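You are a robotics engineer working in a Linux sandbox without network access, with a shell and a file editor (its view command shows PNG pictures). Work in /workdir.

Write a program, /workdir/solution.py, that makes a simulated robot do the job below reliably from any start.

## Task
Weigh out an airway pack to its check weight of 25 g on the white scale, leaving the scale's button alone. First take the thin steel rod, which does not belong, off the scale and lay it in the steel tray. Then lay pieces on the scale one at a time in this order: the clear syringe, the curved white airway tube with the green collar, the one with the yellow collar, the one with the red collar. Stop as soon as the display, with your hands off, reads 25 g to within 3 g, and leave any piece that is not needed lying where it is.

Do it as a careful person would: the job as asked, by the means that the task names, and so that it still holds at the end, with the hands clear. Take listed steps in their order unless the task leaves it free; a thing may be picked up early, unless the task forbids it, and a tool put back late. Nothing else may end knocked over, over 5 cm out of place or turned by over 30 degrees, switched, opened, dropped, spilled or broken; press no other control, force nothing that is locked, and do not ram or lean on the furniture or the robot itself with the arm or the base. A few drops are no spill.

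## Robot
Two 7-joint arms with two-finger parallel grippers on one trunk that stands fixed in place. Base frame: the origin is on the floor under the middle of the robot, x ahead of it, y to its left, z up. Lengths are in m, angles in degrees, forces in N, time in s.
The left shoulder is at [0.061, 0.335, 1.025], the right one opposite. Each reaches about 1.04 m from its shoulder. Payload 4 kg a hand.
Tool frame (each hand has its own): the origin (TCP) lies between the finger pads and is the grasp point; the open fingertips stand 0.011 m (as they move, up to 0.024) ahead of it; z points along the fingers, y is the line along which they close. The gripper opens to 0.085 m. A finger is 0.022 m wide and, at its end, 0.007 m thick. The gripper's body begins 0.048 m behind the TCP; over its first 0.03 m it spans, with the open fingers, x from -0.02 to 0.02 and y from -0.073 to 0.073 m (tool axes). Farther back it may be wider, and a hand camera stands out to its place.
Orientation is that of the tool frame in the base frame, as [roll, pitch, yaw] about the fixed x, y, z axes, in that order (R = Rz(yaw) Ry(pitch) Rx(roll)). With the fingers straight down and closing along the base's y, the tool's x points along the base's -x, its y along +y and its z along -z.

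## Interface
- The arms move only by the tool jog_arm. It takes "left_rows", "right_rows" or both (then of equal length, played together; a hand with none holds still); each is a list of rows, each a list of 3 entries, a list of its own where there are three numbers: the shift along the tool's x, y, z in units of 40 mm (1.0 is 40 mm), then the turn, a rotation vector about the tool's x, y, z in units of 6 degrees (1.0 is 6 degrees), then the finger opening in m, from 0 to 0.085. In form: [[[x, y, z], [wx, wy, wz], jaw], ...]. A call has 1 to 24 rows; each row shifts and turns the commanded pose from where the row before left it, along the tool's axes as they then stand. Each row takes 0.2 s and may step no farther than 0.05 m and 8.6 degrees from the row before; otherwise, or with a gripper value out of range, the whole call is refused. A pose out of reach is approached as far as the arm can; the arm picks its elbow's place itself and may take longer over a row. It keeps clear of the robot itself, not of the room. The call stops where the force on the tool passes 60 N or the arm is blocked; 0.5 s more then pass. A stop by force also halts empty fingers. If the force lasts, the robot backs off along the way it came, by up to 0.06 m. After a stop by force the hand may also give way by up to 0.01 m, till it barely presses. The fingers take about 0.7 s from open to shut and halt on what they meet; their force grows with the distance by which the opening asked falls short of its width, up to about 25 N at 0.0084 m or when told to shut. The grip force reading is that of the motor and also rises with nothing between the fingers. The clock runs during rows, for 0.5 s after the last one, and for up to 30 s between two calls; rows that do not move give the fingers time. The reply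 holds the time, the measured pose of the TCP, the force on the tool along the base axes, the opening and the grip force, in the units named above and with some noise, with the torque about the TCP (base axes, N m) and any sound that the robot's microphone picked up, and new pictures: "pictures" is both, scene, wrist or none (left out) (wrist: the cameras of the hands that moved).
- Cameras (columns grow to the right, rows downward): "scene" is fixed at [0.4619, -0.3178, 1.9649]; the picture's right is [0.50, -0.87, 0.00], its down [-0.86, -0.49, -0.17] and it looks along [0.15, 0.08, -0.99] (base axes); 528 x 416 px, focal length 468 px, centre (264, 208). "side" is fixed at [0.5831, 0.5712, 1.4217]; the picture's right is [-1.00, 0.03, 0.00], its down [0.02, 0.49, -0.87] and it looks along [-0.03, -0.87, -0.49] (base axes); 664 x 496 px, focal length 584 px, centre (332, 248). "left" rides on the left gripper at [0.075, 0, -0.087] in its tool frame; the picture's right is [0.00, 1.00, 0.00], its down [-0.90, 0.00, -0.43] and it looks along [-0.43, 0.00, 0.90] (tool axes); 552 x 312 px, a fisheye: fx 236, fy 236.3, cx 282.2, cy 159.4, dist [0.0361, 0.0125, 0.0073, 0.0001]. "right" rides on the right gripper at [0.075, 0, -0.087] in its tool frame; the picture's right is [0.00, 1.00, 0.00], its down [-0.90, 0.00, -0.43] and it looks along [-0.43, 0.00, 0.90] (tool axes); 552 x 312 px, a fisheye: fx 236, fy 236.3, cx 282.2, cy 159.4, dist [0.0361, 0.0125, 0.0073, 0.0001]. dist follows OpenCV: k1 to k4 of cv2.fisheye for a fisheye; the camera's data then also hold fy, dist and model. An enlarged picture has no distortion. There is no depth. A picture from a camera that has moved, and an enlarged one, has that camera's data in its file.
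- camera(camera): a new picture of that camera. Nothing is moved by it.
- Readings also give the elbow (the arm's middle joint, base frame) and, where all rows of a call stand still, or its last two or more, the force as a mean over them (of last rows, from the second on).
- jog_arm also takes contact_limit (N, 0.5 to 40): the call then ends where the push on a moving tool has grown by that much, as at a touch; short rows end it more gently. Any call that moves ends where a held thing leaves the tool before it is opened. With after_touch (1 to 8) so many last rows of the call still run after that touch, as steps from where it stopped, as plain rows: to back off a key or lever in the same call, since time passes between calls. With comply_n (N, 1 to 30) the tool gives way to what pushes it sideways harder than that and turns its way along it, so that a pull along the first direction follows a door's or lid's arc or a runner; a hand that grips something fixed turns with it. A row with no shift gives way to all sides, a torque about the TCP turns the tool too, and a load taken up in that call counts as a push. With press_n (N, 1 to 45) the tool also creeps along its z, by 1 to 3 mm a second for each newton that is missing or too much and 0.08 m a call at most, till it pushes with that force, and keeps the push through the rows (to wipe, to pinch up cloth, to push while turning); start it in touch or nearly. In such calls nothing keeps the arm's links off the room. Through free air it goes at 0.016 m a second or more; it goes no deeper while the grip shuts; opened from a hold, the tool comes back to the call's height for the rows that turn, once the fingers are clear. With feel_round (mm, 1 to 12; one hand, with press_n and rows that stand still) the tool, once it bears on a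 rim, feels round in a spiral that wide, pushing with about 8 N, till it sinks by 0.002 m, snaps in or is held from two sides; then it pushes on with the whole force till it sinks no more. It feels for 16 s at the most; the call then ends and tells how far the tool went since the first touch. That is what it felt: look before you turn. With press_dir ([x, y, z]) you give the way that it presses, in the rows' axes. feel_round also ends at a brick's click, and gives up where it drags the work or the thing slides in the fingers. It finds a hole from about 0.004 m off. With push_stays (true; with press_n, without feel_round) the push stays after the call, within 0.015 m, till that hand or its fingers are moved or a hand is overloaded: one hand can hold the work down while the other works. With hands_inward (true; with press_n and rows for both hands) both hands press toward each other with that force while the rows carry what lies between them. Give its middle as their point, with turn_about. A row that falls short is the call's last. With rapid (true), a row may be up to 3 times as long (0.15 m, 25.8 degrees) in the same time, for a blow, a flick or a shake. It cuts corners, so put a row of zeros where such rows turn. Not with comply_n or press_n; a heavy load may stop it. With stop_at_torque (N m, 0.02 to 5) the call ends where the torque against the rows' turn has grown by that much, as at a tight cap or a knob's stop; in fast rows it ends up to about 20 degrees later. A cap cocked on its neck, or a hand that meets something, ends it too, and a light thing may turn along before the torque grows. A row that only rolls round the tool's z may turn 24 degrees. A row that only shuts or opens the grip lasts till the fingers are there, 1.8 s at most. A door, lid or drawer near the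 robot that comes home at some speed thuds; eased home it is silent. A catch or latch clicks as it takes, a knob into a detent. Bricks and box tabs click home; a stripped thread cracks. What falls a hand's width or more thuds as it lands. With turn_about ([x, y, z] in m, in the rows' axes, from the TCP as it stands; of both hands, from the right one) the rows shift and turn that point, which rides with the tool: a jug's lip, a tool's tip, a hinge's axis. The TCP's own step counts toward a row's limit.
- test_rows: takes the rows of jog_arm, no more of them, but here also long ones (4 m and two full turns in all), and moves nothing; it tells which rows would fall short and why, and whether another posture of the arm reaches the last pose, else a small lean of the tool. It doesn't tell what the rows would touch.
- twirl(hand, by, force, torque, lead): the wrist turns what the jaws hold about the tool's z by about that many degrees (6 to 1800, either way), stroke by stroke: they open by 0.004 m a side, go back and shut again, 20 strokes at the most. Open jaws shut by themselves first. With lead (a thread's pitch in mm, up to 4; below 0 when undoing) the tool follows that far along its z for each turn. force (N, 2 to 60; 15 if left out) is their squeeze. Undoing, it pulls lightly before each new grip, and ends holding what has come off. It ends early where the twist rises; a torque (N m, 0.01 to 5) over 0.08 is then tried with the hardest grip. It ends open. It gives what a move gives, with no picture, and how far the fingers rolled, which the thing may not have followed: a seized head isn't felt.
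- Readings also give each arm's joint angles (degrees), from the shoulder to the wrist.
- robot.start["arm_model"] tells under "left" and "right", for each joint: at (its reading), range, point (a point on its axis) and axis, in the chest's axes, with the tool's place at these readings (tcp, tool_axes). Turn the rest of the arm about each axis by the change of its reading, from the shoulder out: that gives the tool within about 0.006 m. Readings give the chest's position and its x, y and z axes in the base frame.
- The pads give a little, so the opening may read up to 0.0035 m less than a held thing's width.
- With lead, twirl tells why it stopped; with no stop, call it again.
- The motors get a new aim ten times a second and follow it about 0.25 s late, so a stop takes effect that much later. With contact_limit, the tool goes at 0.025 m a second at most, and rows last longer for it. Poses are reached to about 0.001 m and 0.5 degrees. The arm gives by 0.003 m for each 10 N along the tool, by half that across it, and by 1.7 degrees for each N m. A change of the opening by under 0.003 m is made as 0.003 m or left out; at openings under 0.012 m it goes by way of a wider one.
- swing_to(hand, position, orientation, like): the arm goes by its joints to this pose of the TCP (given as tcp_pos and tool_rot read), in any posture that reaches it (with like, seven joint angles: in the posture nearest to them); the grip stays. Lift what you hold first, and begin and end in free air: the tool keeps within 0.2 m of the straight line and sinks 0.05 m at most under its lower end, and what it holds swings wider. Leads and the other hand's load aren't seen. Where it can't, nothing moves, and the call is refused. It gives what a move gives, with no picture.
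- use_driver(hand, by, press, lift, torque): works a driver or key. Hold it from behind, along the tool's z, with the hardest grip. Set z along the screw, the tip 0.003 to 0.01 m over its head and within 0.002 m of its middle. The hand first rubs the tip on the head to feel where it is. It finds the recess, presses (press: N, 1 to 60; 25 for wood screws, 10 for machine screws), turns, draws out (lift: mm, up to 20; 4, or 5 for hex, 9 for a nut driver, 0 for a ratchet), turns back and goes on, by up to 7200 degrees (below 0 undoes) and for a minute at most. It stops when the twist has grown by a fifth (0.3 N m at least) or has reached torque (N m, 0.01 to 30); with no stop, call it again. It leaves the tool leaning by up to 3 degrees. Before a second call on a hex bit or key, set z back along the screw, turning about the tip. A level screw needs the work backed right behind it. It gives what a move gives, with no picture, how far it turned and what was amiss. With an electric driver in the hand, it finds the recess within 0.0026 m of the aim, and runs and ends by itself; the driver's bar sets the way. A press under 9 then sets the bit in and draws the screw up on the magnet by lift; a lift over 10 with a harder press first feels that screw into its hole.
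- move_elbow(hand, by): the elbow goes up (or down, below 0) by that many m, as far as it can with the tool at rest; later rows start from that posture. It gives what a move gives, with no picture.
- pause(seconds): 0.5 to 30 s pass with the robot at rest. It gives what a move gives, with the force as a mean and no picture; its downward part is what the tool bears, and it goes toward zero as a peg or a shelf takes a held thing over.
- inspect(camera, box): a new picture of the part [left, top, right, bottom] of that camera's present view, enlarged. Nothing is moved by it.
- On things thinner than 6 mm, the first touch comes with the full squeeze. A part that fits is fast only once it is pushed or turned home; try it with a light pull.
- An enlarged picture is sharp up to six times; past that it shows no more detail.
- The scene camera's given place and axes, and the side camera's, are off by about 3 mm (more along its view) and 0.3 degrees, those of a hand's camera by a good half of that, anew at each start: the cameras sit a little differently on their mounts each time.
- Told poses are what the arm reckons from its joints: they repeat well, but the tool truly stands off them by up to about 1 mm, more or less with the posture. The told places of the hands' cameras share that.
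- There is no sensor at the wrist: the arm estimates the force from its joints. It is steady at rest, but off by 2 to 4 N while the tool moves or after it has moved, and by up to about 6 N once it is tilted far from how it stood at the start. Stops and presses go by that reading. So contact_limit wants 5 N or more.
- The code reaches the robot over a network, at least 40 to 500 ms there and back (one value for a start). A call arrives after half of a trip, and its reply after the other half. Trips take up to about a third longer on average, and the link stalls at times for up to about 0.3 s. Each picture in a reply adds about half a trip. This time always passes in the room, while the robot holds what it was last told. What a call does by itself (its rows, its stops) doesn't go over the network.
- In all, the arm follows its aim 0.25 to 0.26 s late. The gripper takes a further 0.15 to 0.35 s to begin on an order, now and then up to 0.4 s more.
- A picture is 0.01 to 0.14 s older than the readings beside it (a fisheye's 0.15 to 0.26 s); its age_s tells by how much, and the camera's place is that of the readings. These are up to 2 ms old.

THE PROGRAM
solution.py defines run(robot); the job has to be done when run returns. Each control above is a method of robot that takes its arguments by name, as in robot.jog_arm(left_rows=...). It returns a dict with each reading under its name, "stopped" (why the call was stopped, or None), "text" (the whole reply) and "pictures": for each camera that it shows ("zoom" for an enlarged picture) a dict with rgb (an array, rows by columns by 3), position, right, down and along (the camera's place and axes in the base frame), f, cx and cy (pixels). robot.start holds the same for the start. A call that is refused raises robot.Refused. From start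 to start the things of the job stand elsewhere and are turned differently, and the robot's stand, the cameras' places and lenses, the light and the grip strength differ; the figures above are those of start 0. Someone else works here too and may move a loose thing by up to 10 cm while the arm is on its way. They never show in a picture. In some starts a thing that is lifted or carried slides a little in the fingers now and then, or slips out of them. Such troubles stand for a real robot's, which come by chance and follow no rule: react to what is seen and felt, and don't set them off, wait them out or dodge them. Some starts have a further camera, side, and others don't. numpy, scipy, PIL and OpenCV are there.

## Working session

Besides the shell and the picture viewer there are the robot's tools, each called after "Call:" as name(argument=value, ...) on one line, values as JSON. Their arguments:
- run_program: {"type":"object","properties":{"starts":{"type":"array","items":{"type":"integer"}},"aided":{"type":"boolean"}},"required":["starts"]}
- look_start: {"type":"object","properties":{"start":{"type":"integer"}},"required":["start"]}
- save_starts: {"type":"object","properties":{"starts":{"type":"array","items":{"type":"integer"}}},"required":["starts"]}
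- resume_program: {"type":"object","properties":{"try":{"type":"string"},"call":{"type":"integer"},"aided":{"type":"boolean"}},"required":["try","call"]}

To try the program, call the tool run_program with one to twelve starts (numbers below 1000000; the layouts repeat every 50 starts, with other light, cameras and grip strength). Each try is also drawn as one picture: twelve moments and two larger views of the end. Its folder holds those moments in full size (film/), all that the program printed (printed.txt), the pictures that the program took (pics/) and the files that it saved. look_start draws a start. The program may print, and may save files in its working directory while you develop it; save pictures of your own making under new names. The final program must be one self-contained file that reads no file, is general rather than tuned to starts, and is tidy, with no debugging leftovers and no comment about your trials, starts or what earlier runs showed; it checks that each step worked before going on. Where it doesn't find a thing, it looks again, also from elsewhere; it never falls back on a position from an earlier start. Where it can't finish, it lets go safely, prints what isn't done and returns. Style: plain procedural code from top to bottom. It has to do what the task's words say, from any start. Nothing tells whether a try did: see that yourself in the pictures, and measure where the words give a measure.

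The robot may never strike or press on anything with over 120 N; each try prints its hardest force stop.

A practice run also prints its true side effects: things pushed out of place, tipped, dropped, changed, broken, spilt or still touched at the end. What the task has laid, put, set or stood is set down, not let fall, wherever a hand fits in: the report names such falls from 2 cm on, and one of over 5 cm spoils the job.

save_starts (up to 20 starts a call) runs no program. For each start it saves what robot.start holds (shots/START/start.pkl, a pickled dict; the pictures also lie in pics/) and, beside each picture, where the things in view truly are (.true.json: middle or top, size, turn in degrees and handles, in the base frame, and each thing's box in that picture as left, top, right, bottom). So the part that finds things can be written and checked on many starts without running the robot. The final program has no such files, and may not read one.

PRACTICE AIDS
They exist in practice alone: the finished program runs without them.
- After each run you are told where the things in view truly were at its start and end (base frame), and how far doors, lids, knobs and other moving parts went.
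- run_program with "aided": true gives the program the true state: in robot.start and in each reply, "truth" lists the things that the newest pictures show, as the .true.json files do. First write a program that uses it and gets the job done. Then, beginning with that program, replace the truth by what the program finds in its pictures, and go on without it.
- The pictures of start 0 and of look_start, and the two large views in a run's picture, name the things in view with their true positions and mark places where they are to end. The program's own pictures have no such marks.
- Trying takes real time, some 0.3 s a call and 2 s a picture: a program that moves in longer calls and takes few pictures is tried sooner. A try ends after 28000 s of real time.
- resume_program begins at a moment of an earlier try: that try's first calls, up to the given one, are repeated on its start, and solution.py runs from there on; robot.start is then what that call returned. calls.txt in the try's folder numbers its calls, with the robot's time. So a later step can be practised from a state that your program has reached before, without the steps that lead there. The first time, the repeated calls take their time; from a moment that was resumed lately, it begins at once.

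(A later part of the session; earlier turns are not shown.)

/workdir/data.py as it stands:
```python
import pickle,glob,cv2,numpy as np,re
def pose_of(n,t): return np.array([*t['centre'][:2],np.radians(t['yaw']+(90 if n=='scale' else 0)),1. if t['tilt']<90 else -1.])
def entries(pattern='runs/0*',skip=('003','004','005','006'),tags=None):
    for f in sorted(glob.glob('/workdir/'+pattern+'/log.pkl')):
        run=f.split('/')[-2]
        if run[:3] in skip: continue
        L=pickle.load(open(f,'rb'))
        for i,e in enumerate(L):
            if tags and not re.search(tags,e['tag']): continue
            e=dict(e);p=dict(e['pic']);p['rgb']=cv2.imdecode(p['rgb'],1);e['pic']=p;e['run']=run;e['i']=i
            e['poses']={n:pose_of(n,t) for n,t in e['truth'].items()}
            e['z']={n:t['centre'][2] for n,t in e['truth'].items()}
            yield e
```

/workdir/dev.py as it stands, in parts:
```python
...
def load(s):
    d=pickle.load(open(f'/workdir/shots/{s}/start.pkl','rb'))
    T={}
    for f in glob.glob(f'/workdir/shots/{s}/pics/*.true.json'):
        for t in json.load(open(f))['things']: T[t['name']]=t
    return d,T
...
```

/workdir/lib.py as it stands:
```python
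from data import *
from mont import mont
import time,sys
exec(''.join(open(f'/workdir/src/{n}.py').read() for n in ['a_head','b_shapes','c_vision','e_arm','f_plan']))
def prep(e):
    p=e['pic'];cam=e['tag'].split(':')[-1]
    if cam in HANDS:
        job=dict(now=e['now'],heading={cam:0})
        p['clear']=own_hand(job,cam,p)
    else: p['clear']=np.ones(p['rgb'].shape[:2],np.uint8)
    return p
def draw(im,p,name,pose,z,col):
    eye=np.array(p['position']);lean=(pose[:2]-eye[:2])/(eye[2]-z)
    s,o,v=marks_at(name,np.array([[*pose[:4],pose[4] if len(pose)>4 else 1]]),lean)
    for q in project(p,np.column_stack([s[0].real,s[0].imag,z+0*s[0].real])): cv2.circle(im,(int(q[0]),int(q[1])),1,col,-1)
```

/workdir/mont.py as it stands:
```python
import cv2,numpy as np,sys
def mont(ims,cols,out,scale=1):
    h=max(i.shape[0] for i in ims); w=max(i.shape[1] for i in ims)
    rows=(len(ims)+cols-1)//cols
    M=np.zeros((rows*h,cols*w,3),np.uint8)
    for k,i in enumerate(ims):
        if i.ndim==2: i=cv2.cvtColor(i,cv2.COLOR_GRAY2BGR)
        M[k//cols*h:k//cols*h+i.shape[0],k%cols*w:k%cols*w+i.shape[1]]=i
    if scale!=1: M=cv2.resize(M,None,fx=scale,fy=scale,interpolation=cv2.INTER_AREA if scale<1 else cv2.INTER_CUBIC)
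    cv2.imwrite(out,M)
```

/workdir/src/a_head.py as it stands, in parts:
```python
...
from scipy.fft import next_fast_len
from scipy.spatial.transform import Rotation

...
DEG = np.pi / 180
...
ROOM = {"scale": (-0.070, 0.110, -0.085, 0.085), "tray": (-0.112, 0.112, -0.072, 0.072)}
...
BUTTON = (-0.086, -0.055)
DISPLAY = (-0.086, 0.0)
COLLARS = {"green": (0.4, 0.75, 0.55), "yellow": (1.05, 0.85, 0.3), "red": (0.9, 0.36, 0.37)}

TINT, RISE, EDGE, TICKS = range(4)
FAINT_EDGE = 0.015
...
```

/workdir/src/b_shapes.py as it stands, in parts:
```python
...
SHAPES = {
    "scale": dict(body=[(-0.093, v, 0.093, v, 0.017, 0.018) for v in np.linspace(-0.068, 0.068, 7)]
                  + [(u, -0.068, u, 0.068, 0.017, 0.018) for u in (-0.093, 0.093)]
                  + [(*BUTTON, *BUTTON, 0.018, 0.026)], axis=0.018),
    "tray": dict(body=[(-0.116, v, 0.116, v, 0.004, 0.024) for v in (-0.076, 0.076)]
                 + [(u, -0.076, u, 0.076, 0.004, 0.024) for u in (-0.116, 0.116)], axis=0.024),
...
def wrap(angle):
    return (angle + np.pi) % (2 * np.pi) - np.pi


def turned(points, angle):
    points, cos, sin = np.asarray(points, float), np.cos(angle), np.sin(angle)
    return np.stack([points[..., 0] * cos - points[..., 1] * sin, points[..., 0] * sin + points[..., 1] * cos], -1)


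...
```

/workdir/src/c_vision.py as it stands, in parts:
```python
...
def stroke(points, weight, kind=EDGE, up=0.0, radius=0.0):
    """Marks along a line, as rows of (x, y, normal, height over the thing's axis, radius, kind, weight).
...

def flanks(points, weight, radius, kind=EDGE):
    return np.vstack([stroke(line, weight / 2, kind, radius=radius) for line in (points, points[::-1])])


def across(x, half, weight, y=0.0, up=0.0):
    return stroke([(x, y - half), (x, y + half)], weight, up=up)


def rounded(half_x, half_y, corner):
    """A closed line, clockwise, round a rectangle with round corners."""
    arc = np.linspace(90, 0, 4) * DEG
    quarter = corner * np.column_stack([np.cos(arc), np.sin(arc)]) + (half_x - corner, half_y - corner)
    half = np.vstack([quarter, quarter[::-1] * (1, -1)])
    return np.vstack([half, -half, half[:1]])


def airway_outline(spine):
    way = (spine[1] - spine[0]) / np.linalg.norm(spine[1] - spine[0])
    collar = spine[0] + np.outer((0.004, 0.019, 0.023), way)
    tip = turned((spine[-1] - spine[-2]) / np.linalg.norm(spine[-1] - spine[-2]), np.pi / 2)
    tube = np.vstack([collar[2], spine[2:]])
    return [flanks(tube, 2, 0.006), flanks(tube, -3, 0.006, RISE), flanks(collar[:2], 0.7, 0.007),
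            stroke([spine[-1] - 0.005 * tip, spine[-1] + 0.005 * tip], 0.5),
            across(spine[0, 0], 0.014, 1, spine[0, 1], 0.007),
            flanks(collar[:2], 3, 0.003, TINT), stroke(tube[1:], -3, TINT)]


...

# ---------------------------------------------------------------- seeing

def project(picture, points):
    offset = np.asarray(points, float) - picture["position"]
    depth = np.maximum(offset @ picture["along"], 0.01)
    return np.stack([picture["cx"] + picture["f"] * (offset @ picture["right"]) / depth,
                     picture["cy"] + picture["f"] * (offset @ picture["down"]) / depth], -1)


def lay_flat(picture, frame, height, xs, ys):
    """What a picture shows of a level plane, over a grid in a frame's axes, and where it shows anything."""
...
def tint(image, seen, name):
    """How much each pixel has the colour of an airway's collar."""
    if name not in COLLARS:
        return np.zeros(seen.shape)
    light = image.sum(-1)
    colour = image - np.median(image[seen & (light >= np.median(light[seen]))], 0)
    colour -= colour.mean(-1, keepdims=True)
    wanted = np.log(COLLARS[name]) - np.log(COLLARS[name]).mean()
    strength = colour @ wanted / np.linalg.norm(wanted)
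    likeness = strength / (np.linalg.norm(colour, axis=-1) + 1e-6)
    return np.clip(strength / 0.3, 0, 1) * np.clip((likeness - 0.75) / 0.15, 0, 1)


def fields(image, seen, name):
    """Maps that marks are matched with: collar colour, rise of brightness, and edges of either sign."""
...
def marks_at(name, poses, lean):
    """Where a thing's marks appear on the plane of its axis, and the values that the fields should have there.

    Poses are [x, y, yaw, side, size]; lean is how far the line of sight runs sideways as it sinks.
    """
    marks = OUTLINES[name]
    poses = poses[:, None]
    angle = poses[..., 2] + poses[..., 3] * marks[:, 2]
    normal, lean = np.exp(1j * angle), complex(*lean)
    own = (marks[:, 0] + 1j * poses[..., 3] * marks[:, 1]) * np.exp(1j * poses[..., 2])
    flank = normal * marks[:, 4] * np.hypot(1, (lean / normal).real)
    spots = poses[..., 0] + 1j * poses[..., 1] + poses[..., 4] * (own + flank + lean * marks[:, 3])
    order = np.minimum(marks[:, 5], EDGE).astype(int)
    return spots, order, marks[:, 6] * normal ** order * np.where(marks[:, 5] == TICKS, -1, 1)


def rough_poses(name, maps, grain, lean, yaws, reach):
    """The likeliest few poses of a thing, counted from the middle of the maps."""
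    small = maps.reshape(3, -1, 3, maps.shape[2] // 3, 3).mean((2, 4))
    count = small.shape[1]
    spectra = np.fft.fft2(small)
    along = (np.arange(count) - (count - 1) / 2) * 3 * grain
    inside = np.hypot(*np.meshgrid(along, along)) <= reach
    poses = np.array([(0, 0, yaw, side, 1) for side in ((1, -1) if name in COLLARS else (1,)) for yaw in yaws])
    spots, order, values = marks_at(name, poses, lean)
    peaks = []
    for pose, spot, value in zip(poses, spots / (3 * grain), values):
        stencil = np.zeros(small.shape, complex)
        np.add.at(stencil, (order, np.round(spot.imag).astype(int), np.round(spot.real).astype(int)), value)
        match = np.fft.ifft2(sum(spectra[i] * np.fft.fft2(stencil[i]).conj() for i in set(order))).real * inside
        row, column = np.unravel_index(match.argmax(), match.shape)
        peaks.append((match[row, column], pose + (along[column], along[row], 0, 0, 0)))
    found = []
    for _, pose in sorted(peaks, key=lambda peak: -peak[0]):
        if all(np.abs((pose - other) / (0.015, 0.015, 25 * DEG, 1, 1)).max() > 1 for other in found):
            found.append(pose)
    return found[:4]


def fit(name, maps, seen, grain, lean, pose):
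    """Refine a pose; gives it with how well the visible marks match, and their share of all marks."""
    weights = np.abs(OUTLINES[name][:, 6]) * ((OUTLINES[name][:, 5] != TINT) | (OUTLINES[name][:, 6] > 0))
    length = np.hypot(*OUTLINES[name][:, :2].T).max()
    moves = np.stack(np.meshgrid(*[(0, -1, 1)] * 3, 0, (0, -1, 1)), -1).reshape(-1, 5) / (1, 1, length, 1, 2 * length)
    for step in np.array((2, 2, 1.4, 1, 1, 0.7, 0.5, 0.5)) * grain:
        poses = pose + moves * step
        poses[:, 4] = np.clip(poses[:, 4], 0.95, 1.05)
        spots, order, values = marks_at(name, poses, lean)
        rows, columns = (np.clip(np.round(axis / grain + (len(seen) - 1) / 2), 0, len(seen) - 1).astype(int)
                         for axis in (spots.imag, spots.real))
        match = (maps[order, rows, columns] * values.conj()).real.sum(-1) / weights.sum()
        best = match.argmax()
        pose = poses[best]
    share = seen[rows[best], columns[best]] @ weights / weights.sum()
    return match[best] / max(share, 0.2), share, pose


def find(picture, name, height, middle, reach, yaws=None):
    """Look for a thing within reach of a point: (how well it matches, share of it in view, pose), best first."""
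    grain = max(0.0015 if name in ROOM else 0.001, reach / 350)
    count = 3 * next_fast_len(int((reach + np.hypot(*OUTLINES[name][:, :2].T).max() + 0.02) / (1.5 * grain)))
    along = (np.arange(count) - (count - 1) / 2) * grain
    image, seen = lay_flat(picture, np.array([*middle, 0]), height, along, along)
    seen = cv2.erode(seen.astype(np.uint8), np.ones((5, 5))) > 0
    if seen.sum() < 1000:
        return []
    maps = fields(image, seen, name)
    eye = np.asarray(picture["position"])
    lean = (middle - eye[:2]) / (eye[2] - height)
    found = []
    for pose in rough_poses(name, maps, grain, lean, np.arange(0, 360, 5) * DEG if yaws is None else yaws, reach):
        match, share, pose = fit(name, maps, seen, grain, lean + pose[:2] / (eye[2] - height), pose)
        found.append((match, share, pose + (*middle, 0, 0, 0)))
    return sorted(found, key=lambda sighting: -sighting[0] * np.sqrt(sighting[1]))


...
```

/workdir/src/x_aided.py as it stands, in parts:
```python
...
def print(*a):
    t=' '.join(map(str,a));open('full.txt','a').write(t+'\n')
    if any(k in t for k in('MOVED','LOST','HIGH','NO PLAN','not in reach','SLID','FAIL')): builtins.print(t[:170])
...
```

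View /workdir/v/o.png

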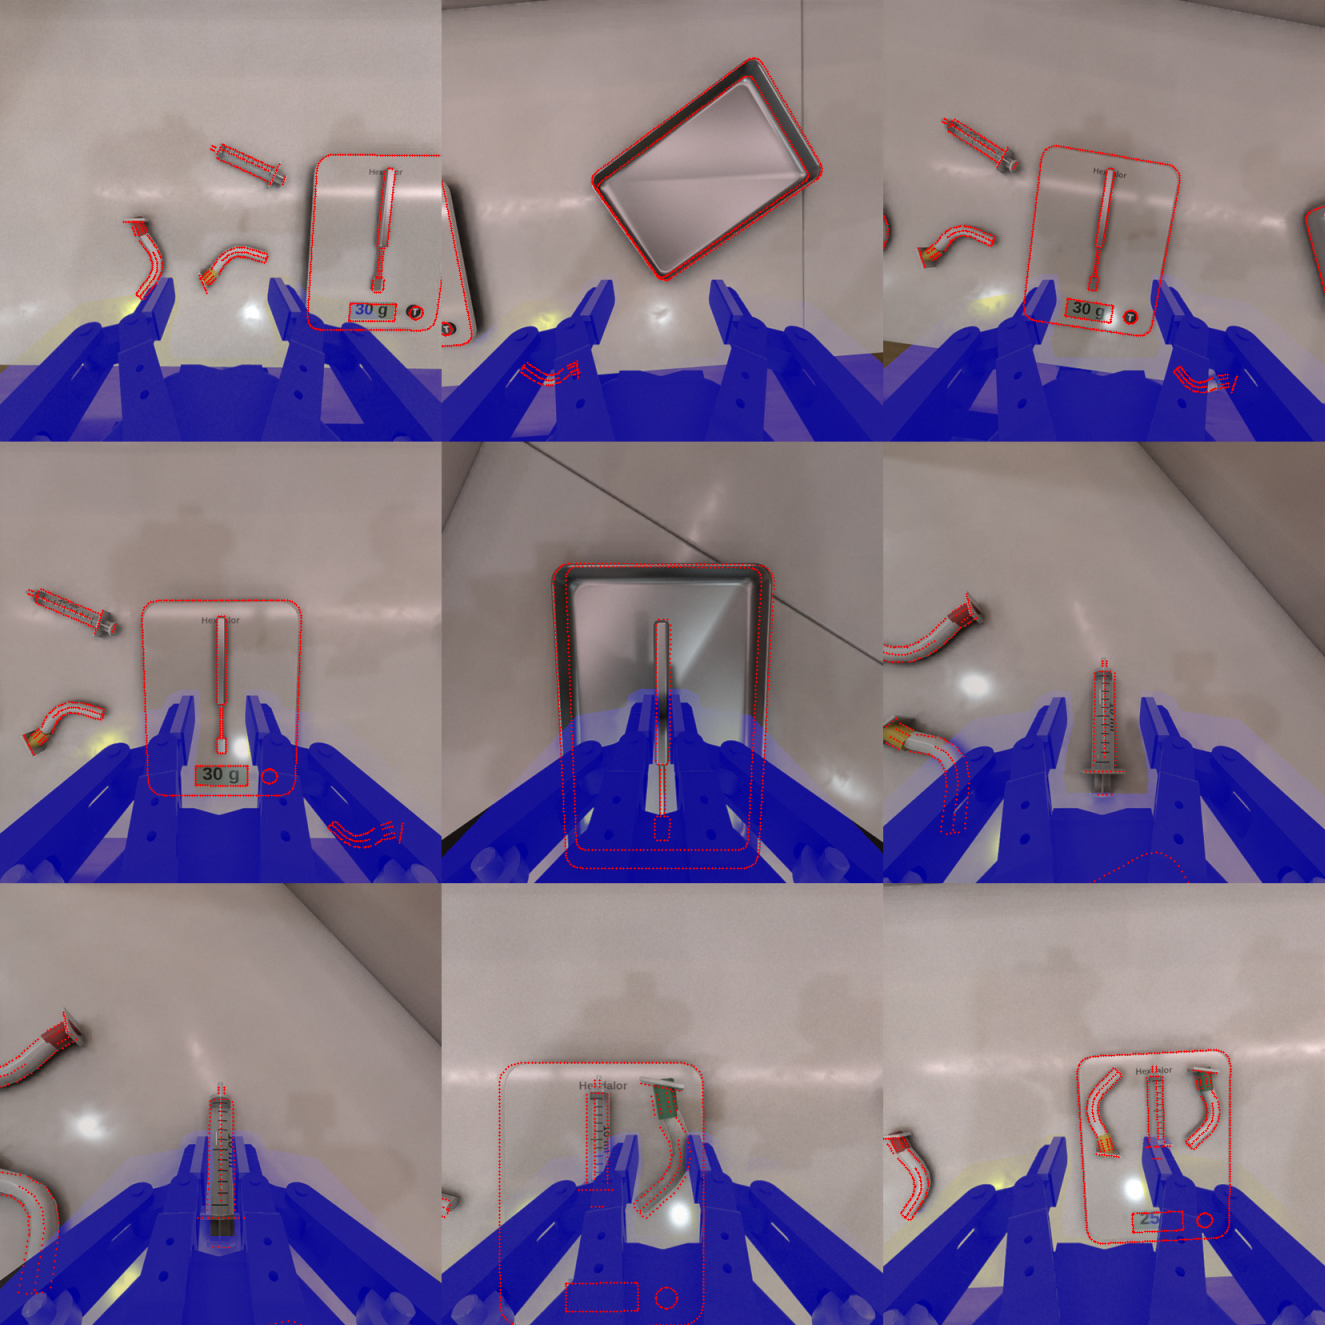

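```bash
cd /workdir && cat > t_find.py <<'E'
from lib import *
from multiprocessing import Pool
import os
os.environ['OMP_NUM_THREADS']='1';cv2.setNumThreads(1)
names=sys.argv[1].split(',') if len(sys.argv)>1 and sys.argv[1]!='all' else list(OUTLINES)
def work(run):
    rng=np.random.default_rng(1);out=[]
    for e in entries(pattern='runs/'+run,tags='^(zoom|survey|view|hover|carry|laid)'):
        p=prep(e);kind=e['tag'].split(':')[0]
        for n in names:
            if n not in e['seen']: continue
            P=e['poses'][n];z=e['z'][n]+(SHAPES[n]['axis']/2 if n in ROOM else 0)
            q=project(p,np.array([[*P[:2],z]]))[0];H,W=p['clear'].shape
            if not(-20<q[0]<W+20 and -20<q[1]<H+20): continue
            t=time.time();F=find(p,n,z,P[:2]+rng.uniform(-.04,.04,2),0.12)
            out.append(dict(run=run,i=e['i'],tag=kind,name=n,P=P,z=z,F=F,t=time.time()-t,eye=np.array(p['position']),f=p['f']))
    return out
if __name__=='__main__':
    runs=[r.split('/')[-2] for r in sorted(glob.glob(sys.argv[2] if len(sys.argv)>2 else 'runs/00[789]*/log.pkl'))]
    with Pool(2) as pool: R=sum(pool.map(work,runs,1),[])
    pickle.dump(R,open('find.pkl','wb'))
E
cat > t_stat.py <<'E'
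from lib import *
R=pickle.load(open('find.pkl','rb'))
def err(r,f):
    d=f[2][:2]-r['P'][:2];a=wrap(f[2][2]-r['P'][2])
    if r['name']=='tray': a=wrap(2*a)/2
    return np.linalg.norm(d),abs(a)/DEG+(0 if f[2][3]==r['P'][3] else 90)
def good(r,f): e=err(r,f);return e[0]<0.02 and e[1]<10
if __name__=='__main__':
  for n in OUTLINES:
    for grp in ('zoom','survey','view-'+n,'hover-'+n,'carry-'+n,'laid-'+n,'other'):
        S=[r for r in R if r['name']==n and (r['tag'].startswith(grp) if grp!='other' else not r['tag'].startswith(('zoom','survey')) and not r['tag'].endswith(n))]
        if not S: continue
        T=[(r,r['F'][0]) for r in S if r['F'] and good(r,r['F'][0])]
        V=[(r,f) for r,f in T if f[1]>0.6]
        fa=[f[0] for r in S for f in r['F'] if err(r,f)[0]>0.03 and f[1]>0.6]
        fb=[r['F'][0][0] for r in S if r['F'] and not good(r,r['F'][0]) and r['F'][0][1]>0.6]
        if not V: continue
        m=np.array([f[0] for r,f in V]);E=np.array([err(r,f) for r,f in V])
        print('%-8s%-14s n%3d ok%3d vis%3d match %.2f %.2f %.2f | far false %.2f %.2f | wrong best %d %.2f | err %.1f %.1f mm %.1f %.1f deg t%.2f'%(n,grp,len(S),len(T),len(V),m.min(),np.percentile(m,10),np.median(m),np.percentile(fa or [0],95),max(fa or [0]),len(fb),max(fb or [0]),np.median(E[:,0])*1e3,E[:,0].max()*1e3,np.median(E[:,1]),E[:,1].max(),np.mean([r['t'] for r in S])))
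E
time OMP_NUM_THREADS=1 OPENBLAS_NUM_THREADS=1 python3 t_find.py && python3 t_stat.py
```

```text
scale   zoom           n 57 ok 54 vis 31 match 0.75 0.88 0.95 | far false 0.45 0.53 | wrong best 0 0.00 | err 4.6 12.0 mm 0.1 0.6 deg t0.17
scale   survey         n 44 ok 43 vis 39 match 0.80 0.83 0.87 | far false 0.45 0.47 | wrong best 0 0.00 | err 2.0 4.9 mm 0.1 0.8 deg t0.16
scale   other          n244 ok125 vis 33 match 0.62 0.73 0.84 | far false 0.46 0.55 | wrong best 46 0.58 | err 1.8 4.8 mm 0.2 1.0 deg t0.16
tray    zoom           n 23 ok 21 vis 20 match 0.53 0.56 0.88 | far false 0.43 0.43 | wrong best 2 0.76 | err 6.0 19.8 mm 0.5 1.5 deg t0.14
tray    survey         n 23 ok 23 vis 22 match 0.87 0.88 0.93 | far false 0.51 0.59 | wrong best 0 0.00 | err 2.6 9.9 mm 0.3 1.0 deg t0.15
tray    other          n 64 ok 63 vis 19 match 0.70 0.85 0.94 | far false 0.70 0.71 | wrong best 0 0.00 | err 2.3 18.9 mm 0.4 1.1 deg t0.15
rod     zoom           n 57 ok 49 vis 44 match 0.65 0.70 0.76 | far false 0.53 0.58 | wrong best 7 0.58 | err 4.7 12.6 mm 0.7 3.2 deg t0.10
rod     survey         n 44 ok 43 vis 43 match 0.65 0.68 0.75 | far false 0.49 0.58 | wrong best 1 0.58 | err 2.1 5.3 mm 0.4 2.8 deg t0.10
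rod     view-rod       n 22 ok 22 vis 22 match 0.66 0.68 0.75 | far false 0.47 0.48 | wrong best 0 0.00 | err 1.6 5.5 mm 0.5 4.5 deg t0.10
rod     hover-rod      n 22 ok 22 vis 22 match 0.73 0.76 0.82 | far false 0.54 0.54 | wrong best 0 0.00 | err 1.5 5.2 mm 0.4 3.1 deg t0.10
rod     laid-rod       n 22 ok 22 vis 22 match 0.69 0.72 0.78 | far false 0.75 0.82 | wrong best 0 0.00 | err 1.8 4.9 mm 0.3 1.5 deg t0.10
rod     other          n 24 ok 13 vis 13 match 0.59 0.70 0.77 | far false 0.65 0.68 | wrong best 6 0.68 | err 3.7 6.0 mm 0.9 3.5 deg t0.11
syringe zoom           n 35 ok 31 vis 29 match 0.46 0.56 0.63 | far false 0.40 0.44 | wrong best 4 0.63 | err 5.4 12.2 mm 1.0 5.2 deg t0.08
syringe survey         n 44 ok 43 vis 43 match 0.54 0.58 0.65 | far false 0.46 0.53 | wrong best 1 0.57 | err 2.9 11.6 mm 0.7 3.8 deg t0.08
syringe view-syringe   n 22 ok 22 vis 22 match 0.57 0.60 0.68 | far false 0.43 0.44 | wrong best 0 0.00 | err 2.7 5.7 mm 0.5 4.3 deg t0.08
syringe hover-syringe  n 22 ok 22 vis 22 match 0.57 0.61 0.63 | far false 0.51 0.60 | wrong best 0 0.00 | err 2.3 4.0 mm 0.4 3.8 deg t0.08
syringe carry-syringe  n 22 ok 11 vis 10 match 0.55 0.56 0.67 | far false 0.43 0.47 | wrong best 10 0.55 | err 2.7 4.6 mm 0.8 3.3 deg t0.08
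syringe laid-syringe   n 22 ok 22 vis 22 match 0.57 0.59 0.69 | far false 0.48 0.49 | wrong best 0 0.00 | err 2.7 5.1 mm 1.1 3.3 deg t0.09
syringe other          n157 ok 89 vis 78 match 0.48 0.57 0.66 | far false 0.46 0.54 | wrong best 59 0.71 | err 2.8 16.5 mm 0.7 4.7 deg t0.08
green   zoom           n 29 ok 28 vis 23 match 0.77 0.88 0.93 | far false 0.50 0.55 | wrong best 1 0.31 | err 4.2 12.2 mm 1.6 3.9 deg t0.18
green   survey         n 47 ok  6 vis  4 match 0.69 0.73 0.83 | far false 0.41 0.48 | wrong best 20 0.41 | err 3.4 9.8 mm 3.4 5.8 deg t0.17
green   view-green     n 22 ok 22 vis 22 match 0.82 0.85 0.91 | far false 0.57 0.58 | wrong best 0 0.00 | err 1.7 3.8 mm 1.7 3.9 deg t0.16
green   hover-green    n 22 ok 22 vis 22 match 0.78 0.80 0.86 | far false 0.54 0.56 | wrong best 0 0.00 | err 1.7 4.3 mm 1.9 3.5 deg t0.17
green   carry-green    n 22 ok 11 vis 11 match 0.59 0.60 0.66 | far false 0.56 0.58 | wrong best 11 0.68 | err 4.2 5.7 mm 2.6 6.2 deg t0.16
green   laid-green     n 22 ok 22 vis 22 match 0.78 0.84 0.92 | far false 0.56 0.59 | wrong best 0 0.00 | err 1.7 3.4 mm 1.8 2.7 deg t0.17
green   other          n115 ok 62 vis 60 match 0.55 0.78 0.90 | far false 0.54 0.65 | wrong best 22 0.66 | err 2.7 7.6 mm 1.6 6.7 deg t0.18
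yellow  zoom           n 42 ok 41 vis 35 match 0.75 0.80 0.90 | far false 0.55 0.57 | wrong best 1 0.36 | err 4.6 14.0 mm 1.3 4.5 deg t0.18
yellow  survey         n 44 ok 39 vis 34 match 0.73 0.81 0.90 | far false 0.55 0.65 | wrong best 4 0.63 | err 2.3 6.5 mm 1.5 8.8 deg t0.18
yellow  view-yellow    n 22 ok 22 vis 22 match 0.81 0.92 0.96 | far false 0.60 0.68 | wrong best 0 0.00 | err 1.9 3.6 mm 1.1 2.3 deg t0.18
yellow  hover-yellow   n 22 ok 22 vis 22 match 0.74 0.86 0.94 | far false 0.59 0.63 | wrong best 0 0.00 | err 1.9 3.4 mm 0.8 2.6 deg t0.19
yellow  carry-yellow   n 22 ok 20 vis 20 match 0.60 0.61 0.67 | far false 0.57 0.67 | wrong best 2 0.69 | err 3.8 7.4 mm 2.3 9.9 deg t0.18
yellow  laid-yellow    n 22 ok 22 vis 22 match 0.88 0.89 0.96 | far false 0.57 0.64 | wrong best 0 0.00 | err 1.7 4.1 mm 1.2 3.0 deg t0.18
yellow  other          n141 ok 60 vis 33 match 0.76 0.81 0.87 | far false 0.49 0.64 | wrong best 33 0.63 | err 2.6 7.0 mm 1.1 9.4 deg t0.17
red     zoom           n 15 ok 14 vis 14 match 0.68 0.85 0.91 | far false 0.50 0.56 | wrong best 1 0.34 | err 4.2 13.9 mm 0.5 1.9 deg t0.19
red     survey         n 42 ok 24 vis 24 match 0.83 0.86 0.94 | far false 0.58 0.72 | wrong best 15 0.61 | err 2.2 4.7 mm 1.0 4.0 deg t0.21
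red     other          n109 ok 78 vis 72 match 0.66 0.78 0.83 | far false 0.56 0.74 | wrong best 18 0.62 | err 2.3 6.8 mm 1.5 6.6 deg t0.19
real	2m14.292s
user	3m52.199s
sys	0m10.149s
```

```bash
cd /workdir && cat > t_field.py <<'E'
from lib import *
from t_stat import R,good
want={(r['run'],r['i'],r['name']):r for r in R if r['F'] and good(r,r['F'][0]) and r['F'][0][1]>0.8 and r['name'] in('rod','syringe','yellow','green')}
acc={}
for e in entries(pattern='runs/00[789]*',tags='^(zoom|survey|view|hover|laid)'):
    p=None
    for n in ('rod','syringe','yellow','green'):
        r=want.get((e['run'],e['i'],n))
        if not r: continue
        p=p or prep(e);P=r['F'][0][2]
        xs=np.arange(-.1,.1,.001)*P[4];ys=np.arange(-.035,.035,.001)*P[4]
        im,seen=lay_flat(p,P,r['z'],xs,ys);M=fields(im,seen,n)
        L=np.log(im.mean(-1)+8);L-=np.median(L[seen])
        a=acc.setdefault(n,[0,0,0]);a[0]=a[0]+M;a[1]=a[1]+seen;a[2]=a[2]+L*seen
ims=[]
for n,(M,c,L) in acc.items():
    M=M/np.maximum(c,1);L=L/np.maximum(c,1)
    for A in (L*2.5,-M[2].real,M[1].imag):
        im=np.clip(128+127*A,0,255).astype(np.uint8);im=cv2.resize(im,None,fx=2.4,fy=2.4,interpolation=cv2.INTER_CUBIC);ims.append(im)
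    if n in('rod','syringe'):
        np.set_printoptions(linewidth=250,precision=2,suppress=True)
        print(n,'across par',-M[2].real[20:51,70:110].mean(1));print(' rise',M[1].imag[20:51,70:110].mean(1))
        print(' along perp',' '.join('%d:%.1f'%(i-100,v) for i,v in enumerate(M[2].real[32:39].mean(0)) if v>0.15))
        print(' along rise',' '.join('%d:%.1f'%(i-100,v) for i,v in enumerate(M[1].real[32:39].mean(0)) if abs(v)>0.25))
mont(ims,3,'v/o.png')
E
python3 t_field.py
```

```text
rod across par [0.06 0.11 0.2  0.31 0.41 0.5  0.56 0.59 0.62 0.66 0.76 0.79 0.78 0.59 0.4  0.27 0.37 0.56 0.78 0.74 0.75 0.67 0.66 0.67 0.67 0.64 0.59 0.5  0.38 0.25 0.15]
 rise [-0.21 -0.29 -0.4  -0.51 -0.6  -0.67 -0.72 -0.72 -0.63 -0.47  0.13  0.48  0.67  0.34  0.08 -0.05 -0.14 -0.36 -0.59 -0.49 -0.19  0.35  0.63  0.79  0.79  0.74  0.7   0.64  0.56  0.45  0.34]
 along perp -95:0.2 -94:0.2 -93:0.2 -92:0.3 -91:0.3 -90:0.3 -89:0.4 -88:0.4 -87:0.3 -86:0.2 -79:0.2 -78:0.3 -77:0.4 -76:0.5 -75:0.7 -74:0.5 -73:0.3 18:0.2 19:0.4 73:0.3 74:0.5 75:0.7 76:0.5 77:0.3 78:0.4 79:0.3 80:0.3 81:0.2 82:0.2 89:0.3 90:0.5 91:0.5 92:0.4 93:0.2
 along rise -96:-0.3 -95:-0.3 -94:-0.3 -89:0.4 -88:0.4 -87:0.4 -81:-0.3 -80:-0.3 -79:-0.4 -78:-0.5 -77:-0.6 -76:-0.5 -75:-0.4 -73:0.3 -72:0.3 16:-0.3 17:-0.4 18:-0.4 21:0.3 22:0.3 58:0.3 59:0.4 60:0.3 76:0.3 77:0.5 78:0.6 79:0.6 80:0.5 81:0.4 82:0.3 89:-0.4 90:-0.5 91:-0.5 92:-0.5 93:-0.4 94:-0.3
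syringe across par [0.41 0.51 0.58 0.63 0.65 0.6  0.59 0.55 0.34 0.22 0.16 0.12 0.1  0.12 0.08 0.03 0.02 0.04 0.06 0.06 0.17 0.32 0.47 0.64 0.7  0.69 0.6  0.51 0.41 0.33 0.27]
 rise [-0.6  -0.67 -0.71 -0.66 -0.59 -0.43 -0.1   0.08  0.21  0.28  0.22  0.06 -0.11 -0.15 -0.04  0.02 -0.08 -0.24 -0.31 -0.29 -0.2   0.07  0.45  0.63  0.66  0.66  0.66  0.64  0.57  0.5   0.43]
 along perp -53:0.2 -42:0.2 -41:0.4 -40:0.5 -39:0.6 -38:0.4 34:0.2 35:0.2 36:0.3 37:0.5 38:0.4 39:0.2 40:0.2 50:0.3 51:0.6 52:0.7 53:0.4 54:0.4 55:0.3 56:0.3 57:0.4 58:0.3 59:0.3 60:0.3 61:0.2 62:0.2 63:0.2 64:0.2
 along rise -54:-0.3 -53:-0.4 -52:-0.4 -51:-0.4 -50:-0.3 -49:-0.3 -48:-0.3 -47:-0.3 -46:-0.4 -45:-0.4 -44:-0.5 -43:-0.5 -42:-0.5 -41:-0.5 -40:-0.6 -39:-0.6 -38:-0.5 -37:-0.3 -33:0.4 -32:0.4 -31:0.4 -30:0.3 -28:0.3 -27:0.3 34:0.3 56:0.4 57:0.5 58:0.5 59:0.5 60:0.4 61:0.4 62:0.3 63:0.3
```

View /workdir/v/o.png

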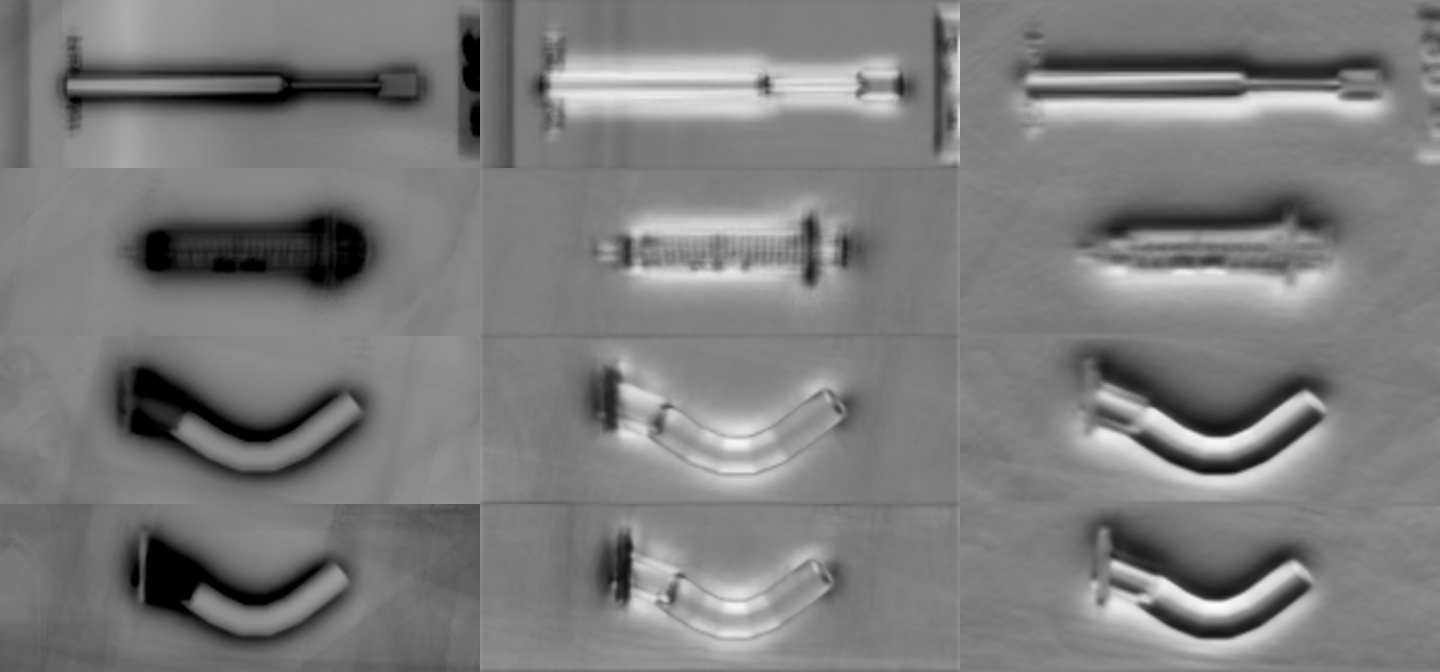

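```bash
cd /workdir && python3 - <<'E'
s=open('src/c_vision.py').read()
a=s.index('def flanks');b=s.index('def rounded')
s=s[:a]+'''def flanks(points, weight, radius, kind=EDGE):
    """Marks on both sides of a round body; their normals point outward, or inward if the radius is below 0."""
    return np.vstack([stroke(line, weight / 2, kind, radius=radius) for line in (points, points[::-1])])


def rod_part(start, end, weight, radius, kind=EDGE):
    return flanks([(start, 0), (end, 0)], weight, radius, kind)


def across(x, half, weight, kind=EDGE, up=0.0):
    """Marks across a thing's length; their normals point along +x, or along -x if half is below 0."""
    return stroke([(x, half), (x, -half)], weight, kind, up)


'''+s[b:]
a=s.index('    return [flanks(tube, 2');b=s.index('# ---------------------------------------------------------------- seeing')
s=s[:a]+'''    return [flanks(tube, 1.5, 0.0055), flanks(tube, 3, -0.0055, RISE), flanks(tube, 1.5, 0.0105, RISE),
            stroke([spine[-1] - 0.005 * tip, spine[-1] + 0.005 * tip], 0.5, RISE),
            stroke([spine[0] - (0, 0.014), spine[0] + (0, 0.014)], 1, up=0.007),
            flanks(collar[:2], 0.7, 0.007), flanks(collar[:2], 2.5, 0.003, TINT)]


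OUTLINES = {name: np.vstack(parts) for name, parts in {
    "scale": [stroke(rounded(0.11, 0.085, 0.017), 3), stroke(rounded(0.11, 0.085, 0.017)[::-1], 1, RISE),
              stroke(rounded(0.0118, 0.03, 0.001) + DISPLAY, 1, RISE),
              stroke(rounded(0.009, 0.009, 0.0089) + BUTTON, 1, RISE, up=0.003)],
    "tray": [stroke(rounded(0.118, 0.078, 0.012), 2), stroke(rounded(0.109, 0.069, 0.008), 1, up=-0.02)],
    "rod": [rod_part(-0.073, 0.018, 1.5, 0.0045), rod_part(-0.073, 0.018, 1, -0.003, RISE),
            rod_part(-0.073, 0.018, 1.5, 0.0075, RISE), rod_part(0.022, 0.056, 1, 0.0016),
            rod_part(0.024, 0.054, 1.5, 0.004, RISE), rod_part(0.058, 0.074, 0.7, 0.007, RISE),
            across(-0.075, 0.004, 0.6), across(0.019, 0.004, 0.5), across(0.075, 0.005, 0.6),
            across(-0.078, -0.004, 0.4, RISE), across(0.078, 0.004, 0.4, RISE),
            rod_part(-0.095, -0.083, -1, 0.004), rod_part(0.083, 0.095, -1, 0.004)],
    "syringe": [rod_part(-0.037, 0.032, 2, 0.009), rod_part(-0.037, 0.032, 3, 0.0105, RISE),
                rod_part(-0.03, 0.03, -1.5, 0.002), rod_part(0.041, 0.051, 0.5, 0.011, RISE),
                across(-0.039, 0.006, 0.5), across(-0.04, -0.006, 0.6, RISE), across(-0.032, 0.005, 0.4, RISE),
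                across(0.0375, 0.015, 1.5, up=0.005), across(0.0515, 0.006, 0.7), across(0.058, 0.007, 0.6, RISE),
                rod_part(-0.065, -0.053, -0.7, 0.009), rod_part(0.062, 0.074, -0.7, 0.009)],
    **{name: airway_outline(SHAPES[name]["spine"]) for name in COLLARS},
}.items()}


'''+s[b:]
s=s.replace('''    """How much each pixel has the colour of an airway's collar."""''','''    """From -1 to 1, how much each pixel has the colour of an airway's collar."""''')
s=s.replace("return np.clip(strength / 0.3, 0, 1) * np.clip((likeness - 0.75) / 0.15, 0, 1)","return 2 * np.clip(strength / 0.25, 0, 1) * np.clip((likeness - 0.75) / 0.15, 0, 1) - 1")
s=s.replace('''    order = np.minimum(marks[:, 5], EDGE).astype(int)
    return spots, order, marks[:, 6] * normal ** order * np.where(marks[:, 5] == TICKS, -1, 1)''','''    kinds = marks[:, 5].astype(int)
    return spots, kinds, marks[:, 6] * normal ** kinds''')
s=s.replace("spots, order, values","spots, kinds, values").replace("(stencil, (order,","(stencil, (kinds,").replace("set(order)","set(kinds)")
a=s.index('def fit(');b=s.index('def find(')
s=s[:a]+'''def fit(name, maps, seen, grain, lean, pose):
    """Refine a pose; gives how well the visible marks match, their share of all marks, and the pose."""
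    weights = np.maximum(OUTLINES[name][:, 6], 0)
    length = np.hypot(*OUTLINES[name][:, :2].T).max()
    moves = np.stack(np.meshgrid(*[(0, -1, 1)] * 3, 0, (0, -1, 1)), -1).reshape(-1, 5) / (1, 1, length, 1, 2 * length)
    moves[:, :2] = turned(moves[:, :2], pose[2])
    step = 2 * grain
    for _ in range(16):
        poses = pose + moves * step
        poses[:, 4] = np.clip(poses[:, 4], 0.95, 1.05)
        spots, kinds, values = marks_at(name, poses, lean)
        pixels = [axis / grain + (len(seen) - 1) / 2 for axis in (spots.imag, spots.real)]
        match = (map_coordinates(maps, [kinds + 0 * spots.real, *pixels], order=1) * values.conj()).real.sum(-1)
        best = match.argmax()
        pose, step = poses[best], step if best else step / 2
        if step < 0.4 * grain:
            break
    share = map_coordinates(seen, [axis[best] for axis in pixels], order=0) @ weights / weights.sum()
    return match[best] / weights.sum() / max(share, 0.2), share, pose


'''+s[b:]
open('src/c_vision.py','w').write(s)
s=open('src/a_head.py').read()
s=s.replace("TINT, RISE, EDGE, TICKS = range(4)","TINT, RISE, EDGE = range(3)").replace("from scipy.spatial","from scipy.ndimage import map_coordinates\nfrom scipy.spatial")
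open('src/a_head.py','w').write(s)
E
time OMP_NUM_THREADS=1 OPENBLAS_NUM_THREADS=1 python3 t_find.py && python3 t_stat.py
```

```text
scale   zoom           n 57 ok 54 vis 31 match 0.74 0.88 0.94 | far false 0.44 0.51 | wrong best 0 0.00 | err 4.6 12.0 mm 0.1 0.4 deg t0.29
scale   survey         n 44 ok 43 vis 39 match 0.78 0.81 0.85 | far false 0.45 0.46 | wrong best 0 0.00 | err 1.7 5.2 mm 0.0 0.7 deg t0.30
scale   other          n244 ok125 vis 33 match 0.59 0.71 0.81 | far false 0.45 0.55 | wrong best 47 0.56 | err 2.1 5.7 mm 0.1 1.0 deg t0.32
tray    zoom           n 23 ok 21 vis 20 match 0.52 0.56 0.87 | far false 0.53 0.75 | wrong best 2 0.75 | err 6.1 19.7 mm 0.3 1.2 deg t0.30
tray    survey         n 23 ok 23 vis 22 match 0.86 0.86 0.92 | far false 0.52 0.57 | wrong best 0 0.00 | err 2.7 9.6 mm 0.3 1.3 deg t0.32
tray    other          n 64 ok 62 vis 19 match 0.70 0.85 0.93 | far false 0.60 0.70 | wrong best 0 0.00 | err 2.1 19.4 mm 0.5 1.0 deg t0.33
rod     zoom           n 57 ok 49 vis 44 match 0.66 0.82 0.88 | far false 0.51 0.59 | wrong best 5 0.61 | err 4.6 13.1 mm 0.6 1.5 deg t0.21
rod     survey         n 44 ok 43 vis 43 match 0.78 0.84 0.90 | far false 0.63 0.63 | wrong best 1 0.55 | err 1.5 5.5 mm 0.3 1.5 deg t0.22
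rod     view-rod       n 22 ok 22 vis 22 match 0.82 0.84 0.91 | far false 0.50 0.56 | wrong best 0 0.00 | err 1.5 4.4 mm 0.2 0.9 deg t0.22
rod     hover-rod      n 22 ok 22 vis 22 match 0.67 0.79 0.87 | far false 0.48 0.49 | wrong best 0 0.00 | err 1.4 15.7 mm 0.3 2.5 deg t0.24
rod     laid-rod       n 22 ok 22 vis 22 match 0.65 0.69 0.76 | far false 0.70 0.77 | wrong best 0 0.00 | err 1.8 3.6 mm 0.4 1.5 deg t0.22
rod     other          n 24 ok 14 vis 14 match 0.57 0.61 0.70 | far false 0.60 0.64 | wrong best 8 0.64 | err 3.3 14.5 mm 0.6 4.0 deg t0.23
syringe zoom           n 35 ok 34 vis 32 match 0.52 0.72 0.82 | far false 0.46 0.49 | wrong best 1 0.25 | err 5.3 14.2 mm 0.8 4.0 deg t0.17
syringe survey         n 44 ok 44 vis 43 match 0.64 0.73 0.79 | far false 0.54 0.58 | wrong best 0 0.00 | err 2.1 18.2 mm 0.8 2.8 deg t0.18
syringe view-syringe   n 22 ok 22 vis 22 match 0.75 0.80 0.84 | far false 0.55 0.64 | wrong best 0 0.00 | err 1.8 3.9 mm 0.6 1.6 deg t0.18
syringe hover-syringe  n 22 ok 22 vis 22 match 0.72 0.75 0.80 | far false 0.48 0.51 | wrong best 0 0.00 | err 2.1 3.1 mm 0.4 2.4 deg t0.18
syringe carry-syringe  n 22 ok  9 vis  5 match 0.70 0.71 0.78 | far false 0.56 0.68 | wrong best 6 0.68 | err 1.1 3.9 mm 0.8 2.0 deg t0.18
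syringe laid-syringe   n 22 ok 22 vis 22 match 0.65 0.73 0.85 | far false 0.56 0.57 | wrong best 0 0.00 | err 1.8 3.7 mm 0.8 2.6 deg t0.18
syringe other          n157 ok122 vis 96 match 0.58 0.67 0.81 | far false 0.57 0.62 | wrong best 28 0.84 | err 2.2 18.3 mm 0.6 3.4 deg t0.18
green   zoom           n 29 ok 29 vis 22 match 0.80 0.91 0.92 | far false 0.43 0.47 | wrong best 0 0.00 | err 4.7 10.9 mm 1.3 3.0 deg t0.22
green   survey         n 47 ok  8 vis  4 match 0.70 0.75 0.85 | far false 0.36 0.47 | wrong best 3 0.47 | err 3.2 9.3 mm 3.7 4.3 deg t0.22
green   view-green     n 22 ok 22 vis 22 match 0.81 0.86 0.92 | far false 0.44 0.45 | wrong best 0 0.00 | err 1.5 3.5 mm 1.5 2.8 deg t0.21
green   hover-green    n 22 ok 22 vis 22 match 0.77 0.83 0.87 | far false 0.45 0.49 | wrong best 0 0.00 | err 1.7 3.7 mm 0.6 3.3 deg t0.21
green   carry-green    n 22 ok 16 vis 16 match 0.53 0.54 0.66 | far false 0.47 0.49 | wrong best 6 0.64 | err 3.6 5.6 mm 1.9 10.0 deg t0.22
green   laid-green     n 22 ok 22 vis 22 match 0.79 0.87 0.94 | far false 0.47 0.49 | wrong best 0 0.00 | err 1.6 3.8 mm 1.5 2.6 deg t0.22
green   other          n115 ok 69 vis 59 match 0.56 0.76 0.89 | far false 0.47 0.50 | wrong best 2 0.41 | err 2.6 8.8 mm 1.3 6.2 deg t0.23
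yellow  zoom           n 42 ok 42 vis 35 match 0.81 0.85 0.91 | far false 0.48 0.76 | wrong best 0 0.00 | err 4.4 14.8 mm 1.4 3.1 deg t0.23
yellow  survey         n 44 ok 41 vis 34 match 0.74 0.80 0.91 | far false 0.53 0.60 | wrong best 1 0.60 | err 2.1 6.3 mm 1.3 8.4 deg t0.24
yellow  view-yellow    n 22 ok 22 vis 22 match 0.83 0.93 0.95 | far false 0.49 0.49 | wrong best 0 0.00 | err 1.8 3.5 mm 0.9 1.9 deg t0.22
yellow  hover-yellow   n 22 ok 22 vis 22 match 0.80 0.87 0.94 | far false 0.46 0.47 | wrong best 0 0.00 | err 1.9 3.3 mm 0.5 2.3 deg t0.21
yellow  carry-yellow   n 22 ok 20 vis 20 match 0.56 0.63 0.71 | far false 0.59 0.61 | wrong best 2 0.58 | err 3.5 6.4 mm 1.3 3.9 deg t0.23
yellow  laid-yellow    n 22 ok 22 vis 22 match 0.89 0.90 0.96 | far false 0.60 0.67 | wrong best 0 0.00 | err 1.6 4.1 mm 1.1 2.4 deg t0.24
yellow  other          n141 ok 72 vis 33 match 0.76 0.79 0.89 | far false 0.56 0.75 | wrong best 3 0.75 | err 2.9 6.6 mm 1.3 7.2 deg t0.24
red     zoom           n 15 ok 14 vis 14 match 0.62 0.86 0.91 | far false 0.45 0.46 | wrong best 0 0.00 | err 4.3 13.8 mm 0.5 2.1 deg t0.26
red     survey         n 42 ok 26 vis 24 match 0.79 0.86 0.93 | far false 0.48 0.72 | wrong best 1 0.39 | err 2.3 5.2 mm 0.9 4.5 deg t0.26
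red     other          n109 ok 85 vis 65 match 0.75 0.78 0.83 | far false 0.52 0.69 | wrong best 2 0.55 | err 2.3 6.2 mm 1.0 5.0 deg t0.26
real	3m38.038s
user	6m42.183s
sys	0m11.131s
```

```bash
cd /workdir && cat > t_bad.py <<'E'
from lib import *
from t_stat import R,good,err
thr=float(sys.argv[1]);bad={}
for r in R:
    for k,f in enumerate(r['F']):
        e=err(r,f)
        if f[1]>0.6 and f[0]>thr and ((e[0]>0.03) or (k==0 and (e[0]>0.015 or e[1]>10))):
            if len(sys.argv)>2 and r['name'] not in sys.argv[2]: continue
            bad.setdefault(r['run'],[]).append((r,f,k));break
ims=[]
for run,B in bad.items():
    E={e['i']:e for e in entries(pattern='runs/'+run)}
    for r,f,k in B:
        e=E[r['i']];p=prep(e);im=p['rgb'][...,::-1].copy()
        draw(im,p,r['name'],f[2],r['z'],(0,0,255))
        q=project(p,np.array([[*f[2][:2],r['z']]]))[0].astype(int)
        im=cv2.copyMakeBorder(im,300,300,300,300,0)[q[1]+300-130:q[1]+300+130,q[0]+300-130:q[0]+300+130].copy()
        if im.shape[:2]!=(260,260): continue
        cv2.putText(im,'%s %s'%(run[4:],r['tag']),(2,12),0,.45,(255,0,0));cv2.putText(im,'%s k%d m%.2f s%.2f b%.2f'%(r['name'],k,f[0],f[1],r['F'][0][0]),(2,27),0,.45,(255,0,0))
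        ims.append(im)
print(len(ims))
mont(ims[:30],6,'v/o.png',0.95)
E
python3 t_bad.py 0.66
```

```text
35
```

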